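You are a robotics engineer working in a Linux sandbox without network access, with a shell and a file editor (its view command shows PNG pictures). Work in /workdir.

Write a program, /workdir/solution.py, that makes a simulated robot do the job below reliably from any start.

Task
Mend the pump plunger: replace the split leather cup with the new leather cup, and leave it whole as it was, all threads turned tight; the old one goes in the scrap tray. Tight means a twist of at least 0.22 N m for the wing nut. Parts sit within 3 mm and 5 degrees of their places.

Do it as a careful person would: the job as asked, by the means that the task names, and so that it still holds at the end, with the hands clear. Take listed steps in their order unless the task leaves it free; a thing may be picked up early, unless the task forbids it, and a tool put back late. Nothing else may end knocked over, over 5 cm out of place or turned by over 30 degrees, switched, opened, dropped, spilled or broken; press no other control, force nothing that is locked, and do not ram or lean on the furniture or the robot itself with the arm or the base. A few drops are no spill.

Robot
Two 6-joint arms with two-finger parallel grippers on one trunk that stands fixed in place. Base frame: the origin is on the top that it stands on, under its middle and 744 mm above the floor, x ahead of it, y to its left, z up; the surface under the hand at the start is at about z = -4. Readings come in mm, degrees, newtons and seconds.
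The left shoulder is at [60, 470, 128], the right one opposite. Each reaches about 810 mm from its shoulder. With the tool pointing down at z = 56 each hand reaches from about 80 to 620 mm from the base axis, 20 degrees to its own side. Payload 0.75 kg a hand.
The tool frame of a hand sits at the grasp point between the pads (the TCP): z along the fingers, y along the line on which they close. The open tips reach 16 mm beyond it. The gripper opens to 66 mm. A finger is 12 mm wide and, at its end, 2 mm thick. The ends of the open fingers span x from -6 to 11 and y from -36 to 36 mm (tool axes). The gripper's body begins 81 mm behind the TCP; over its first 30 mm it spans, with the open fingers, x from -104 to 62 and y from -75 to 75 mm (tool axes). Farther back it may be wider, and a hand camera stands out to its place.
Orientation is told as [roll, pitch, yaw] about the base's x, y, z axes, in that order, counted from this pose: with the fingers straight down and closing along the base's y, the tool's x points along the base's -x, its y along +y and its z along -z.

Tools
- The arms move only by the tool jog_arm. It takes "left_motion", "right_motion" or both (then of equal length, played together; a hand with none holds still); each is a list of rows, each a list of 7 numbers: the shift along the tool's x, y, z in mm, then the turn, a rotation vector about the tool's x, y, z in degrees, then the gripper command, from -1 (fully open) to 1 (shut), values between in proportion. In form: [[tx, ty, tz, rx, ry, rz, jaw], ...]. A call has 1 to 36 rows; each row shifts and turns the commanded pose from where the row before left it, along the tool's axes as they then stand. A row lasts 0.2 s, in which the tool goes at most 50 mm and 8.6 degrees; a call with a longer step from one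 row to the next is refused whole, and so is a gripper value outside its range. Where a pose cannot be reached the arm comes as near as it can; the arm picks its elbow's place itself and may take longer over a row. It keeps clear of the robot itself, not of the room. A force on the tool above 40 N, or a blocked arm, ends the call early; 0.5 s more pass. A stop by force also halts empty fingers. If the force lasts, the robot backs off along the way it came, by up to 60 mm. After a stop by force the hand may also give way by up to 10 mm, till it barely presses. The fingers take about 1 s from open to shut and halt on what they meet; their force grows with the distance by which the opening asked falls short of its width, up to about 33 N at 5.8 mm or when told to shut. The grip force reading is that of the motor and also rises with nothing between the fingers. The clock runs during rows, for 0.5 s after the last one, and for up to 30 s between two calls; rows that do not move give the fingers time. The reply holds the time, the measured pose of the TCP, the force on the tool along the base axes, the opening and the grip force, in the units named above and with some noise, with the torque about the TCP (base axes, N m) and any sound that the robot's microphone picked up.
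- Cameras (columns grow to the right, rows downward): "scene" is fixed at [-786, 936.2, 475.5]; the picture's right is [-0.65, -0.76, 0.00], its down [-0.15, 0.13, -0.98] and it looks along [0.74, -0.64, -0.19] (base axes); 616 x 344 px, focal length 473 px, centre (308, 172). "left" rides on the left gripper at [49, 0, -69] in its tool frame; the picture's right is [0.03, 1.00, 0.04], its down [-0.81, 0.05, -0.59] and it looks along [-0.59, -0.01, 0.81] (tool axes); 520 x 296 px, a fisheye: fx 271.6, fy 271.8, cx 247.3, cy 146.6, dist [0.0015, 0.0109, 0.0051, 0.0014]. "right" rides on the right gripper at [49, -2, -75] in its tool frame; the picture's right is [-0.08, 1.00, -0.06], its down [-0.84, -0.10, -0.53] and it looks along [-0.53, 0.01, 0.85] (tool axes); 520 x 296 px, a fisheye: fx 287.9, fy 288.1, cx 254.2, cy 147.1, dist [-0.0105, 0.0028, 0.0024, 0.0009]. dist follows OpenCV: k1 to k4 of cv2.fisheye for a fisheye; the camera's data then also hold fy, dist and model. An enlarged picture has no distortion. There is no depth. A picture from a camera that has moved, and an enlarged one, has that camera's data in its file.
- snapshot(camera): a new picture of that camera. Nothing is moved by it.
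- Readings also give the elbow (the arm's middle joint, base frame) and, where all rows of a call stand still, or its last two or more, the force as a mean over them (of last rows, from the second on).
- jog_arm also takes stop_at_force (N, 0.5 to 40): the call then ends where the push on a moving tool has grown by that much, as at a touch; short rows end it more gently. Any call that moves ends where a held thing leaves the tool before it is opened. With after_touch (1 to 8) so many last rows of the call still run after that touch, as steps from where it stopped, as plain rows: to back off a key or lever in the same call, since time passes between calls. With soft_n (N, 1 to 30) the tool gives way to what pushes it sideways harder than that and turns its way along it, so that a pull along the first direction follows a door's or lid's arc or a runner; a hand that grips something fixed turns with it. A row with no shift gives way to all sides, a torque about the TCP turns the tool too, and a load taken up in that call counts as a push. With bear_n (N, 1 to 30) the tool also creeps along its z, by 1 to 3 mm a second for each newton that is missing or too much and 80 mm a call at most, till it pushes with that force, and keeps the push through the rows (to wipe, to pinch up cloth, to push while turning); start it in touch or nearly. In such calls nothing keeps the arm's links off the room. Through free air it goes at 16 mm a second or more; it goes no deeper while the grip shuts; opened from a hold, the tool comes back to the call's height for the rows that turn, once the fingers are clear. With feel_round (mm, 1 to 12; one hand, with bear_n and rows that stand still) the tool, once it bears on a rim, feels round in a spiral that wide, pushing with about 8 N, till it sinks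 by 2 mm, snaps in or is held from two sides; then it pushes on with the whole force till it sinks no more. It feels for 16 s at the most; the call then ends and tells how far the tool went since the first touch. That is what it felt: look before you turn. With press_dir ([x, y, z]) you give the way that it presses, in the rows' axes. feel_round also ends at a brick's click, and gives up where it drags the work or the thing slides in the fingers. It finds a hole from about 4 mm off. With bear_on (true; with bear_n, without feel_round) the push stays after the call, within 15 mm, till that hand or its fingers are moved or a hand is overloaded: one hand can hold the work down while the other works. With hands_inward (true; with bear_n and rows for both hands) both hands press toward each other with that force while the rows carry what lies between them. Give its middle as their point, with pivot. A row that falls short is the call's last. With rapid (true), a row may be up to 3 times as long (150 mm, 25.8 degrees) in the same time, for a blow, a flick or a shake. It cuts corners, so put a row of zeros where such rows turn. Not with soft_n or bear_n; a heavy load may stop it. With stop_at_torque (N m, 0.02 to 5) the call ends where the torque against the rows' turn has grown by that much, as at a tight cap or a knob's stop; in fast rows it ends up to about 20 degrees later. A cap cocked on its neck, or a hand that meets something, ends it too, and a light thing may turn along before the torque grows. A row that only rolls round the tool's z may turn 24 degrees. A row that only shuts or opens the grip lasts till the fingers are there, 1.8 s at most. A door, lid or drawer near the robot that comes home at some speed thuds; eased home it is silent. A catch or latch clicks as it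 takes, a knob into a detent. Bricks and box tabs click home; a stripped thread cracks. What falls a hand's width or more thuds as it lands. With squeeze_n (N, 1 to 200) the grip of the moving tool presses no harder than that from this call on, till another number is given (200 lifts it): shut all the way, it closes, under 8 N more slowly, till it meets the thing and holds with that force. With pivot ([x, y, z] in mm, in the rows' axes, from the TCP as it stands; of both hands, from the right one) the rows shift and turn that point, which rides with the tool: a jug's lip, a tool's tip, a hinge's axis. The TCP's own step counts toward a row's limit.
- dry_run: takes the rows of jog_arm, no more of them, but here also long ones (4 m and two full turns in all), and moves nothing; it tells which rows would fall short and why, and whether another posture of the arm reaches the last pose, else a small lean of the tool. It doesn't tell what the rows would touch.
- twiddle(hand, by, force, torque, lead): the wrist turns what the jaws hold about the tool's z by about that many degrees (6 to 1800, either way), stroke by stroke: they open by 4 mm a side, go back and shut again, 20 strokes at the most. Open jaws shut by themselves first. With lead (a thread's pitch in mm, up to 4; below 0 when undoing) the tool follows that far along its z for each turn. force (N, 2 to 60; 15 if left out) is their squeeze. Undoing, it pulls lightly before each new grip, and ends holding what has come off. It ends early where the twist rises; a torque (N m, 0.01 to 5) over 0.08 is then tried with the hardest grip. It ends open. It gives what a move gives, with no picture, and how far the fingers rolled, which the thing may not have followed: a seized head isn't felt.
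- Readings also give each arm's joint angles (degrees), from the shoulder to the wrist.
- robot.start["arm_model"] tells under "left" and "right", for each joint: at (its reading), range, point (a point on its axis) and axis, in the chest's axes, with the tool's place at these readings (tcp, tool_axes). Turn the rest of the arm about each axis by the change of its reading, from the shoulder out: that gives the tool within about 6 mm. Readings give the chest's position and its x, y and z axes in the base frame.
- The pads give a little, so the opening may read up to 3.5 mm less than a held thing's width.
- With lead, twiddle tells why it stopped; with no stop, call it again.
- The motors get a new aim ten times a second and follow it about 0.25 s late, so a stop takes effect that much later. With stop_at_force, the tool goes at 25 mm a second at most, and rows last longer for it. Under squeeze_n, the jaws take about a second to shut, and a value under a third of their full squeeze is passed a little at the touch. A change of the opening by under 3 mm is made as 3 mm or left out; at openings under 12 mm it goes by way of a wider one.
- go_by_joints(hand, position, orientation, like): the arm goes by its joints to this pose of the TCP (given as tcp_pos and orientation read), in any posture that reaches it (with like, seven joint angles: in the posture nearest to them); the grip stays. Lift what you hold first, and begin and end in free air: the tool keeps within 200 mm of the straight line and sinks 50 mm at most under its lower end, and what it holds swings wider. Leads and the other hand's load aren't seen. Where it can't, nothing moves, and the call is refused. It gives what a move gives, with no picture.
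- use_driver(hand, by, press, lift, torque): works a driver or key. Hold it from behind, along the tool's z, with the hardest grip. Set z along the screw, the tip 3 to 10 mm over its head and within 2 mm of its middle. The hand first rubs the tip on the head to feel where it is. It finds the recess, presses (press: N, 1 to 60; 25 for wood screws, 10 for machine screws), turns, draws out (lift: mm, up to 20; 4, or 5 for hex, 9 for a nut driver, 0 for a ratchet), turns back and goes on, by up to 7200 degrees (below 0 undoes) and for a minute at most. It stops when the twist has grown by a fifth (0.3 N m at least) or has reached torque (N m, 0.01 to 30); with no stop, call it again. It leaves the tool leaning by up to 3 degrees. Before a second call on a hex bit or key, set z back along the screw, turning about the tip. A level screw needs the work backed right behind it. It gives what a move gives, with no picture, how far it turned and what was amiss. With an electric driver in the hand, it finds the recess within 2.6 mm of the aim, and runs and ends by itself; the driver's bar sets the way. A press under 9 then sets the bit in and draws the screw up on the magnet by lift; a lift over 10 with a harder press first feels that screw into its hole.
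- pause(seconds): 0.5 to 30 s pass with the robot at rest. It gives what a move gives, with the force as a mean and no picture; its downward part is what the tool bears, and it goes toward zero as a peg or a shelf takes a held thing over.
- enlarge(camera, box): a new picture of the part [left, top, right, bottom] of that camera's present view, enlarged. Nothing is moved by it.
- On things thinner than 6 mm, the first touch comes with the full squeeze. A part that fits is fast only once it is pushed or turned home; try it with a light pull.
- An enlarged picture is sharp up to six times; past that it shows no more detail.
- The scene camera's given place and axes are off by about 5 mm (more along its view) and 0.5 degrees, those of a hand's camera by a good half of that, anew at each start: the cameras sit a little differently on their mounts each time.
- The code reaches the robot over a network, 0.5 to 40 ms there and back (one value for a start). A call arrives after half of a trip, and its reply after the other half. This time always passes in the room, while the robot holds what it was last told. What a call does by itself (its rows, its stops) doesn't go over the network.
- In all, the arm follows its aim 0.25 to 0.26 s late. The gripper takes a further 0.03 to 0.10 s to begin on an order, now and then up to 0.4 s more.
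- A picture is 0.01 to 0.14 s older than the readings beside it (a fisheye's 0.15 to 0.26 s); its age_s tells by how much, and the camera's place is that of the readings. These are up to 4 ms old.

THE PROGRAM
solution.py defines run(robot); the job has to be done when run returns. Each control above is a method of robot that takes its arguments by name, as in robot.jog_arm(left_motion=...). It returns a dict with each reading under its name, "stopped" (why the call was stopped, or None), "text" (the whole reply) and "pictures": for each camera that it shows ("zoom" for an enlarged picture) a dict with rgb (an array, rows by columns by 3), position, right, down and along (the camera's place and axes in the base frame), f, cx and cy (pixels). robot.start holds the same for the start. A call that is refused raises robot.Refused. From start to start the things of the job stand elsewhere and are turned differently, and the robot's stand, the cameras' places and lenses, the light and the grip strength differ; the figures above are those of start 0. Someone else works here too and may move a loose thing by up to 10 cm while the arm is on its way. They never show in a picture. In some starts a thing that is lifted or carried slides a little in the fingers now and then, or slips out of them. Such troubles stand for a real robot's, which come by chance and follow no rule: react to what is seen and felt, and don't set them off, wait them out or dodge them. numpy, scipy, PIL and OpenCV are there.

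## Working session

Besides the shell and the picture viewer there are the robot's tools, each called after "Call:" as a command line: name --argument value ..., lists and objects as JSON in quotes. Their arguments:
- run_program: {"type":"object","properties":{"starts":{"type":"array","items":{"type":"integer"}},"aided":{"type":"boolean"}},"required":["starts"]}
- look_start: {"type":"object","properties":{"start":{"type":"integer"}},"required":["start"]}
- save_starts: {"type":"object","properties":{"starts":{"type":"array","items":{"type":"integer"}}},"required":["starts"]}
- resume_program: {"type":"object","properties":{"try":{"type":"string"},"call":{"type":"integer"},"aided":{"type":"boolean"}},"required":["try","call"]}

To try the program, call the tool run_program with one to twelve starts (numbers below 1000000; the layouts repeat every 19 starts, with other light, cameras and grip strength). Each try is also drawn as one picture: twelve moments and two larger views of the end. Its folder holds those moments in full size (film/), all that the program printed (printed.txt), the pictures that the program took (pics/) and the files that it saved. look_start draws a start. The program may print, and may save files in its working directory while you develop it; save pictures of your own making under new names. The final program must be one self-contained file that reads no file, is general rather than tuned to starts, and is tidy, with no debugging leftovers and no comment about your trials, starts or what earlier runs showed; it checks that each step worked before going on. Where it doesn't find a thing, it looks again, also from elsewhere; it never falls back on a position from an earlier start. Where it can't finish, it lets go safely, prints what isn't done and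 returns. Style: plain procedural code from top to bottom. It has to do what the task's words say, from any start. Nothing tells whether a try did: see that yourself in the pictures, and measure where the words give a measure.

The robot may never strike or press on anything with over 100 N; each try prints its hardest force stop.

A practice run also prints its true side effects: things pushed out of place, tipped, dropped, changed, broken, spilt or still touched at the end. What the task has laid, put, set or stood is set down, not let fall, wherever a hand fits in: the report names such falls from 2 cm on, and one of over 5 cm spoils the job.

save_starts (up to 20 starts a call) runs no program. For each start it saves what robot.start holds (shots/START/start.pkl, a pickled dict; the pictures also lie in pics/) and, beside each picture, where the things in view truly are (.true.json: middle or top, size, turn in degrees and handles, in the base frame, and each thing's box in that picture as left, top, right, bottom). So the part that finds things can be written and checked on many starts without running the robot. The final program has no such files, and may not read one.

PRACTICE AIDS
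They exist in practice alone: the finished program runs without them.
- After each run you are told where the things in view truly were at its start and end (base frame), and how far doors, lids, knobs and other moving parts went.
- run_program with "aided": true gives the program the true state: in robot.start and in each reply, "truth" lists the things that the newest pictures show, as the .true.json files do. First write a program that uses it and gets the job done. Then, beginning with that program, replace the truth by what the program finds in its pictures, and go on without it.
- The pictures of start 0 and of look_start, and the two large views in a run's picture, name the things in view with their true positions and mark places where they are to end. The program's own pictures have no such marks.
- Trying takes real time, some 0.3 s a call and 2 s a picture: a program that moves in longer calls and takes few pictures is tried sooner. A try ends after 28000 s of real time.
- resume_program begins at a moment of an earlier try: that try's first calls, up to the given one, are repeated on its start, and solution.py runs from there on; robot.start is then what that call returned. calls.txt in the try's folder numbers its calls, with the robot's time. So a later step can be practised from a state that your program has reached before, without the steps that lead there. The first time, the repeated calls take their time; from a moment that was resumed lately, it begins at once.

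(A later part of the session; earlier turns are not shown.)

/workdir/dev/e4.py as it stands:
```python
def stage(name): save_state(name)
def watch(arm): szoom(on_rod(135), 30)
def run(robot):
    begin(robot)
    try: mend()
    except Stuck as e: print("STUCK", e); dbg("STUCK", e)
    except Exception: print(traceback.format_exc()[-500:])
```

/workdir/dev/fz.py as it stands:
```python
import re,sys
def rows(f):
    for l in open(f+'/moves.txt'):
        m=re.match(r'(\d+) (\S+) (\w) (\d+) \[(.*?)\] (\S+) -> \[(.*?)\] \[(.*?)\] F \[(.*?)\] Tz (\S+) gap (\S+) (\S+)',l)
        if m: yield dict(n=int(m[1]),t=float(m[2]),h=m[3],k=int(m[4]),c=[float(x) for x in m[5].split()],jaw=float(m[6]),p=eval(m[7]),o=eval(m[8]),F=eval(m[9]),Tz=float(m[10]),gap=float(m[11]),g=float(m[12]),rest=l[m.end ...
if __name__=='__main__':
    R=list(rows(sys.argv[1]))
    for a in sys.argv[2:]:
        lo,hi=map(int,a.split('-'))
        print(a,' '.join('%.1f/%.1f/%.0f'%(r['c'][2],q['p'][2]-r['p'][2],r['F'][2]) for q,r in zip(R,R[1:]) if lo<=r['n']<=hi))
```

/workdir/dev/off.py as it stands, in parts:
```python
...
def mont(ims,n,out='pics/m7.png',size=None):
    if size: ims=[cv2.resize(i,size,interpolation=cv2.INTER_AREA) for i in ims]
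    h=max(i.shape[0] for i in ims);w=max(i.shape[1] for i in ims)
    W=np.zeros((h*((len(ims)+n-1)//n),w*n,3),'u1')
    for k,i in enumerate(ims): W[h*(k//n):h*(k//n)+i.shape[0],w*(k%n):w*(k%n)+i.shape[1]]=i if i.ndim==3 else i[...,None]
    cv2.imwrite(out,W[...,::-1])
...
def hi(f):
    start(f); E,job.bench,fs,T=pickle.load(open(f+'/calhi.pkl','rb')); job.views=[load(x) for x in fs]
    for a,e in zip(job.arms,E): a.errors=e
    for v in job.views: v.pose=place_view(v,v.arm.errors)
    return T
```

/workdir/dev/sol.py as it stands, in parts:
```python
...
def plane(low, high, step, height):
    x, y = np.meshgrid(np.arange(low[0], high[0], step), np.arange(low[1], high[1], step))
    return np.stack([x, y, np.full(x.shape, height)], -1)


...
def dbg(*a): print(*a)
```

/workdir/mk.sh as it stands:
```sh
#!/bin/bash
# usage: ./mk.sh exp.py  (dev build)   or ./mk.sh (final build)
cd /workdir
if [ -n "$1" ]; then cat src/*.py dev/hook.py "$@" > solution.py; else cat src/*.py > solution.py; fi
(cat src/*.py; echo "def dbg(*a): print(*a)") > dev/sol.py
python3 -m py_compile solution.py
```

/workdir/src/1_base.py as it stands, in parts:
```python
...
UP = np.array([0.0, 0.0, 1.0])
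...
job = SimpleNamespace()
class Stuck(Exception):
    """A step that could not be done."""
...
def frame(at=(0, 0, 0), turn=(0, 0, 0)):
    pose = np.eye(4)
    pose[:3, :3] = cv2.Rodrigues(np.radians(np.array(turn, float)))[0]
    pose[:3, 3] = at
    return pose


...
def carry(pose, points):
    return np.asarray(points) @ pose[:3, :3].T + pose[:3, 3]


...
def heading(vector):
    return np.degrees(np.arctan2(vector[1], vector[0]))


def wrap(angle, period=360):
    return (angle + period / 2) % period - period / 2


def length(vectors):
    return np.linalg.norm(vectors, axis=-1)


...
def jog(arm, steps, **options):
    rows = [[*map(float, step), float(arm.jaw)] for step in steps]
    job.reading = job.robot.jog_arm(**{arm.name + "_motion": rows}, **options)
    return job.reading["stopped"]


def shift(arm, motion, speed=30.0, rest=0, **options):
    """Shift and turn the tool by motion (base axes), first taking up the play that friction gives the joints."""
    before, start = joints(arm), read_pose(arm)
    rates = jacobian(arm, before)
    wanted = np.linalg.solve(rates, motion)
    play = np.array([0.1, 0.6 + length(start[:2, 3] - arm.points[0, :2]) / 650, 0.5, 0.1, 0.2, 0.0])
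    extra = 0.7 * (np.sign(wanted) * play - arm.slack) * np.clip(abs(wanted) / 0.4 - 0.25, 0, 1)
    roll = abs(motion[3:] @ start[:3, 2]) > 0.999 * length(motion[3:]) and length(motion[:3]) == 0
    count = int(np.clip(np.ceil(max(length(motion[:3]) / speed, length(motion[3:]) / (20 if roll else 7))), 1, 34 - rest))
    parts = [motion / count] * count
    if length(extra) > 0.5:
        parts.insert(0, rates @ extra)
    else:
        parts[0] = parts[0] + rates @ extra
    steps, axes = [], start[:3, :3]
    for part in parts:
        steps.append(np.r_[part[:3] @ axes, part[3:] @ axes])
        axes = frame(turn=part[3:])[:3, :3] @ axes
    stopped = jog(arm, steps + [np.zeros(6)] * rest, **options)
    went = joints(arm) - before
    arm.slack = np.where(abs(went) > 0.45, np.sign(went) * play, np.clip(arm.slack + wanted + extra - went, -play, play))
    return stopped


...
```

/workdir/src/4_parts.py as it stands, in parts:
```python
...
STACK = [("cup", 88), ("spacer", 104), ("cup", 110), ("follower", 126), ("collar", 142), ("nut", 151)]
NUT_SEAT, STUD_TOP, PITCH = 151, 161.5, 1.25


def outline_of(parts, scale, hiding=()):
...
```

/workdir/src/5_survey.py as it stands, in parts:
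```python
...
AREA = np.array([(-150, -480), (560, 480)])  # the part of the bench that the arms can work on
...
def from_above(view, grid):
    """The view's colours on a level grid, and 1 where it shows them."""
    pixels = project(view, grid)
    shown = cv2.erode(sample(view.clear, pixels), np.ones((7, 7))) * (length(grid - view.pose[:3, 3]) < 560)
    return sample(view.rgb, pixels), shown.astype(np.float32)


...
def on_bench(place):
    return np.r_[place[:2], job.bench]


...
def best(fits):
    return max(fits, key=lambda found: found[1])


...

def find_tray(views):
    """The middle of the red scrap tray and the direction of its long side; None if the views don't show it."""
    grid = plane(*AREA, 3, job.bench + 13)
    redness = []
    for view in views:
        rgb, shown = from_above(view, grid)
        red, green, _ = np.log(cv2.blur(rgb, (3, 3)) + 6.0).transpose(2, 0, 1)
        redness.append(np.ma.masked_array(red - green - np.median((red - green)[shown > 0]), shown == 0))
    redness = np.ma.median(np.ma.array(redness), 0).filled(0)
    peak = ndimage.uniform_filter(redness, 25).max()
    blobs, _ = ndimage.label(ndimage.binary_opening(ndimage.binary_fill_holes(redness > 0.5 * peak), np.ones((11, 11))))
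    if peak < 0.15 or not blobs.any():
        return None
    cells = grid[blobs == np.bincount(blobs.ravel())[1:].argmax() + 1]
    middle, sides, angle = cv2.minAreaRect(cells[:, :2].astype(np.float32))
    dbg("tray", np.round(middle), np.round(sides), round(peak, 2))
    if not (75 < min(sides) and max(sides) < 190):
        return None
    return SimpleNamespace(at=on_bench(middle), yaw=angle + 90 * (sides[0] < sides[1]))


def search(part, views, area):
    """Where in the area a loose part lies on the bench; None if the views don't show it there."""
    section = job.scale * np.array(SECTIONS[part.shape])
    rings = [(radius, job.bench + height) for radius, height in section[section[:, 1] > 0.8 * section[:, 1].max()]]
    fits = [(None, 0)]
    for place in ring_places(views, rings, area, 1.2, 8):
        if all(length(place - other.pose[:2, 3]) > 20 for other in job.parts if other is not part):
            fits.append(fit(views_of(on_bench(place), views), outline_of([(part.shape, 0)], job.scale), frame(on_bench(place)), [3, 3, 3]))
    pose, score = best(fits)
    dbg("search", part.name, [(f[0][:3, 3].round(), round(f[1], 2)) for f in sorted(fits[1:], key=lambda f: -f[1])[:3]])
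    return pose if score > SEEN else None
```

View /workdir/pics/m7.png

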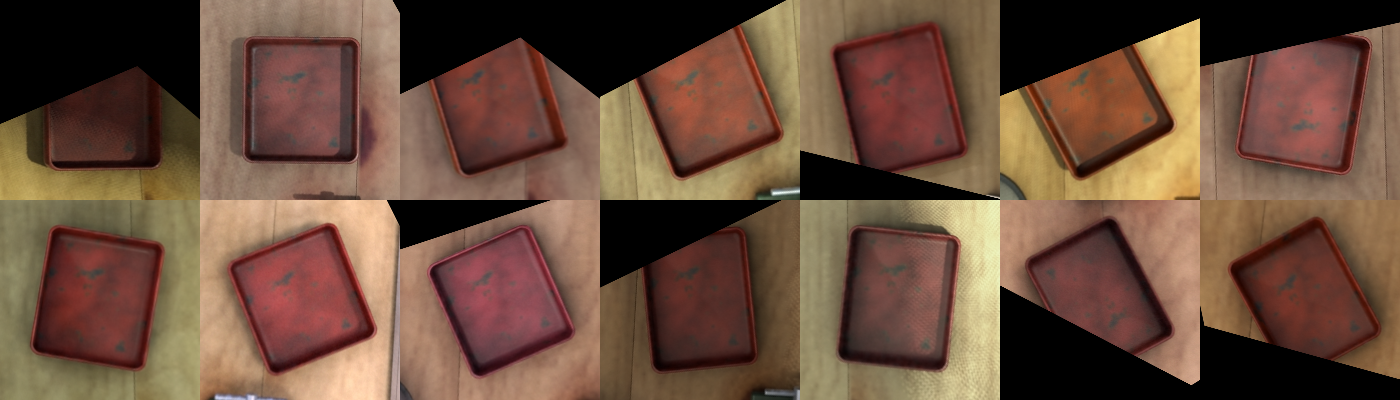

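```bash
cd /workdir && python3 - <<'E'
import sys,glob; sys.path.insert(0,'dev')
from fz import rows
import numpy as np
for f in sorted(glob.glob('runs/015*'))+['runs/014_start50']:
    R=list(rows(f)); o=[]
    for h in 'lr':
        for way in (1,-1):
            F=[way*r['F'][2] for q,r in zip(R,R[1:]) if r['h']==q['h']==h and r['k']==1 and 1.2<way*r['c'][2]<8 and way*(q['p'][2]-r['p'][2])>.7*abs(r['c'][2])]
            if len(F)>10: o.append('%s%s %d %s'%(h,'dn' if way>0 else 'up',len(F),np.percentile(F,[1,20,50,80,99]).round(1)))
    print(f[-2:],' | '.join(o),'grip',max(r['g'] for r in R))
E
grep -h "\] laid\|put_on\|seated\|take_off" runs/015*/dbg.txt | python3 -c "
import sys,re,numpy as np
D={}
for l in sys.stdin:
    l=l.split('] ',1)[1]; k=re.match(r'[a-z_ ]+',l)[0]; D.setdefault(k,[]).append([float(x) for x in re.findall(r'-?\d+\.\d*',l)])
np.set_printoptions(precision=1,suppress=True,linewidth=200)
for k,v in D.items():
    v=np.array(v)
    if k.startswith('laid'): v=v[:,[0,4,5,6,7]]
    print(k,len(v),v.min(0),np.median(v,0),v.max(0))
"; grep -h "hold.*cup" runs/015*/dbg.txt | awk '{print $(NF-1)-$NF}' | sort -n | awk '{a[NR]=$1} END{print a[1],a[int(NR/4)],a[int(NR/2)],a[NR]}'
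```

```text
38 rdn 56 [-0.7  4.3  4.9  5.5  7.2] | rup 37 [1.2 6.7 7.3 8.2 9.3] grip 33.8
39 ldn 12 [3.  4.5 4.8 5.2 5.7] | rdn 213 [-1.8  2.9  4.5  5.6  7.5] | rup 86 [ 3.4  5.7  6.5  7.6 22.3] grip 33.9
40 ldn 122 [ 1.4  3.9  4.6  5.4 10.2] | lup 45 [3.8 6.3 6.8 7.6 9.4] | rdn 17 [4.7 5.  5.3 5.7 6.1] grip 33.7
41 ldn 12 [-1.4  3.2  4.4  5.   5.5] | rdn 243 [2.1 3.8 5.3 6.1 8.8] | rup 104 [ 5.9  7.1  7.7  8.9 10.7] grip 28.1
42 ldn 209 [-0.9  3.8  5.   5.7  8.6] | lup 77 [1.3 6.7 7.2 8.3 9.8] | rdn 17 [3.8 4.5 4.9 5.5 8.1] grip 24.9
43 ldn 13 [-1.3  3.7  4.9  5.2  5.8] | rdn 236 [0.7 4.7 5.8 6.5 7.7] | rup 99 [ 6.8  7.7  8.3  9.1 11.9] grip 34.0
44  grip 27.5
45 ldn 162 [-2.2  3.5  4.7  5.6  7.1] | lup 74 [ 5.3  7.   7.5  9.2 27. ] | rdn 16 [4.8 5.1 5.4 5.6 6.8] grip 33.9
50 ldn 11 [4.5 4.6 5.  5.3 6.1] grip 32.7
laid  44 [-2.8 -1.1 -4.3 -1.   0.3] [-0.4  0.1 -0.1  0.1  0.8] [1.9 2.  2.1 2.3 0.9]
take_off collar  7 [-1.6] [-0.7] [0.4]
take_off follower  7 [-2.4] [0.] [0.4]
take_off upper cup  7 [-1.7] [-0.4] [0.5]
take_off spacer  6 [-1.9] [-1.] [0.1]
take_off lower cup  5 [-2.6] [-0.9] [0.3]
put_on new cup  6 [-5.7] [-2.1] [-1.6]
seated  26 [-0.9 -0.6 -2.2  0.6] [-0.1  0.   0.2  0.8] [0.7 1.6 3.9 0.9]
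put_on spacer  5 [-0.3] [0.3] [0.4]
put_on upper cup  5 [-2.2] [-1.8] [-1.7]
put_on follower  5 [-0.9] [-0.5] [-0.2]
put_on collar  5 [-1.4] [-0.9] [-0.5]
put_on wing nut  4 [-0.5] [0.2] [17.9]
-3.2 -2.3 -1.5 0.4
```

```bash
cd /workdir && python3 - <<'E'
import re
def sub(f,a,b,n=1):
    s=open(f).read(); assert a in s,(f,a); open(f,'w').write(s.replace(a,b))
def between(f,a,b,new):
    s=open(f).read(); i=s.index(a); j=s.index(b,i) if b else len(s); open(f,'w').write(s[:i]+new+s[j:])
sub('src/1_base.py','''    return job.reading["stopped"]
''','''    stopped = job.reading["stopped"] or ""
    if stopped and "stop_at_torque" not in options and (arm.held or "left the tool" not in stopped):
        raise Stuck(stopped)
    return stopped
''')
sub('src/1_base.py','def shift(arm, motion, speed=30.0, rest=0, **options):','def shift(arm, motion, speed=30.0, rest=0):')
sub('src/1_base.py','    stopped = jog(arm, steps + [np.zeros(6)] * rest, **options)\n','    jog(arm, steps + [np.zeros(6)] * rest)\n')
sub('src/1_base.py','-play, play))\n    return stopped\n','-play, play))\n')
between('src/5_survey.py','def find_tray','def search','''def find_tray(views):
    """The pose of the red scrap tray, with x along its long side; None if the views don't show it."""
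    grid = plane(*AREA, 3, job.bench + 20)
    redness = []
    for view in views:
        rgb, shown = from_above(view, grid)
        red, green, _ = np.log(cv2.blur(rgb, (3, 3)) + 6.0).transpose(2, 0, 1)
        redness.append(np.ma.masked_array(red - green - np.percentile((red - green)[shown > 0], 40), shown == 0))
    redness = np.clip(np.ma.median(np.ma.array(redness), 0).filled(0), 0, None)
    fits, offsets = [], plane((-108, -108), (109, 109), 3, 0)
    for yaw in range(0, 180, 6):
        beyond = (abs(carry(frame(turn=-yaw * UP), offsets))[..., :2] - TRAY).max(-1)
        inside, border = beyond < -2, (beyond > 2) & (beyond < 18)
        score = cv2.filter2D(redness, -1, inside / inside.sum() - border / border.sum())
        fits.append((frame(on_bench(grid.reshape(-1, 3)[score.argmax()]), yaw * UP), score.max()))
    pose, score = best(fits)
    dbg("tray", pose[:3, 3], heading(pose[:3, 0]), round(score, 2))
    return pose if score > 0.15 else None


''')
sub('src/4_parts.py','NUT_SEAT, STUD_TOP, PITCH = 151, 161.5, 1.25\n','NUT_SEAT, STUD_TOP, PITCH = 151, 161.5, 1.25\nTRAY = np.array([66.0, 56.0])  # half its length and width\n')
E
./mk.sh dev/e4.py; cat > dev/t18.py <<'E'
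from off import *
sol.dbg=lambda *a: print('%.2f'%a[-1],end=' ')
cover=0
for f in sorted(glob.glob('runs/01[01]_*')):
    T=hi(f); t=T['scrap tray']; p=find_tray(job.views)
    print(f[-2:],(p[:2,3]-t['centre'][:2]).round(),round(wrap(heading(p[:3,0])-t['yaw'],180)),end='; ')
g=plane(*AREA,40,job.bench); c=0
for v in job.views:
    L=carry(np.linalg.inv(v.tool@v.arm.mount),g)
    c=c+((abs(L[...,0])<L[...,2]*.9)&(abs(L[...,1])<L[...,2]*.42)&(length(L)<520))
print(); print('\n'.join(''.join('%x'%k for k in r) for r in c.T))
E
python3 dev/t18.py
```

```text
0.43 23 [ 5. -1.] 1; 0.18 26 [ 5. -1.] -1; 0.31 27 [-7. -2.] -2; 0.36 31 [7. 0.] -2; 0.42 32 [-2. -1.] 2; 0.37 33 [-4. -2.] -2; 0.25 34 [  5. -18.] -88; 0.61 35 [-4. -3.] 2; 0.47 36 [ 1. -1.] -3; 0.30 37 [3. 2.] 0; 0.30 20 [-2. -1.] -1; 0.32 21 [-2. -4.] -1; 0.27 25 [-1. -2.] -2; 0.34 29 [ 6. -2.] -2; 0.25 34 [  5. -18.] -88; 
000000000000000000000100
000000000000000000000110
011000001220011111100111
011001111222211111111111
111011111233222211222211
111122223433222422223311
111012224443334422223311
111101224444445432223211
111100114445565542221111
111100023456575543221111
111100044556787644332222
022211245678787555333322
012232224577777553233331
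002332224576666542233331
011332223355656542333311
111122222244454432333111
111111221113432122211111
011111000001221000111111
```

```bash
cd /workdir && cat > dev/t19.py <<'E'
from off import *
ims=[]
for f in ['runs/010_start26','runs/010_start34']:
    T=hi(f)
    grid = plane(*AREA, 3, job.bench + 20); R=[]; C=[]
    for view in job.views:
        rgb, shown = from_above(view, grid)
        red, green, _ = np.log(cv2.blur(rgb, (3, 3)) + 6.0).transpose(2, 0, 1)
        R.append(np.ma.masked_array(red - green - np.percentile((red - green)[shown > 0], 40), shown == 0))
        C.append(np.ma.masked_array(rgb,np.dstack([shown==0]*3)))
    r=np.ma.median(np.ma.array(R), 0).filled(0)
    ims+=[np.ma.median(np.ma.array(C),0).filled(0).astype('u1'),np.clip(r*300+50,0,255).astype('u1')]
mont(ims,4)
E
python3 dev/t19.py
```

```text
(no output)
```

View /workdir/pics/m7.png

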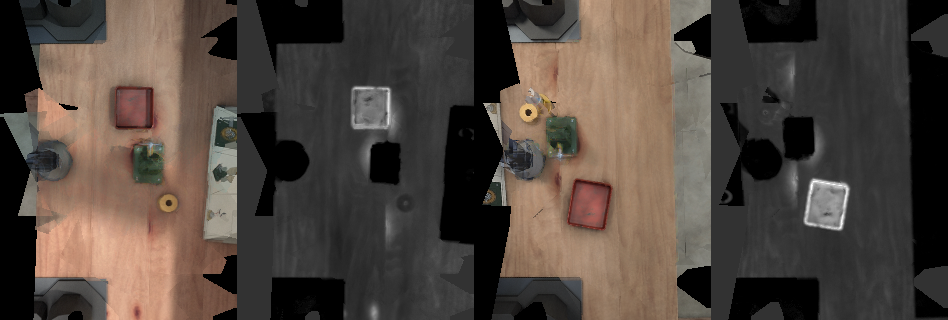

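```bash
cd /workdir && cat > dev/ed.py <<'E'
def sub(f,a,b):
    f='/workdir/'+f; s=open(f).read(); assert a in s,(f,a); open(f,'w').write(s.replace(a,b))
def between(f,a,b,new):
    f='/workdir/'+f; s=open(f).read(); i=s.index(a); j=s.index(b,i) if b else len(s); open(f,'w').write(s[:i]+new+s[j:])
E
cd dev; python3 - <<'E'
from ed import *
sub('src/5_survey.py','''        inside, border = beyond < -2, (beyond > 2) & (beyond < 18)
        score = cv2.filter2D(redness, -1, inside / inside.sum() - border / border.sum())
''','''        floor, rim, around = beyond < -6, abs(beyond + 1) < 5, abs(beyond - 13) < 6
        score = cv2.filter2D(redness, -1, (floor / floor.sum() + rim / rim.sum()) / 2 - around / around.sum())
''')
sub('src/5_survey.py','score > 0.15','score > 0.1')
E
cd ..; ./mk.sh dev/e4.py; python3 dev/t18.py | head -1
```

```text
0.44 23 [2. 2.] 1; 0.19 26 [11. -1.] 89; 0.33 27 [-7. -2.] -2; 0.38 31 [7. 0.] -2; 0.44 32 [ 1. -1.] 2; 0.35 33 [-1.  4.] -2; 0.34 34 [ 2. -3.] 2; 0.57 35 [-4.  0.] 2; 0.44 36 [-2. -7.] -3; 0.27 37 [3. 5.] 0; 0.30 20 [ 4. -1.] -1; 0.33 21 [-2. -4.] -1; 0.24 25 [ 5. -5.] -2; 0.32 29 [3. 1.] -2; 0.34 34 [ 2. -3.] 2; 
```

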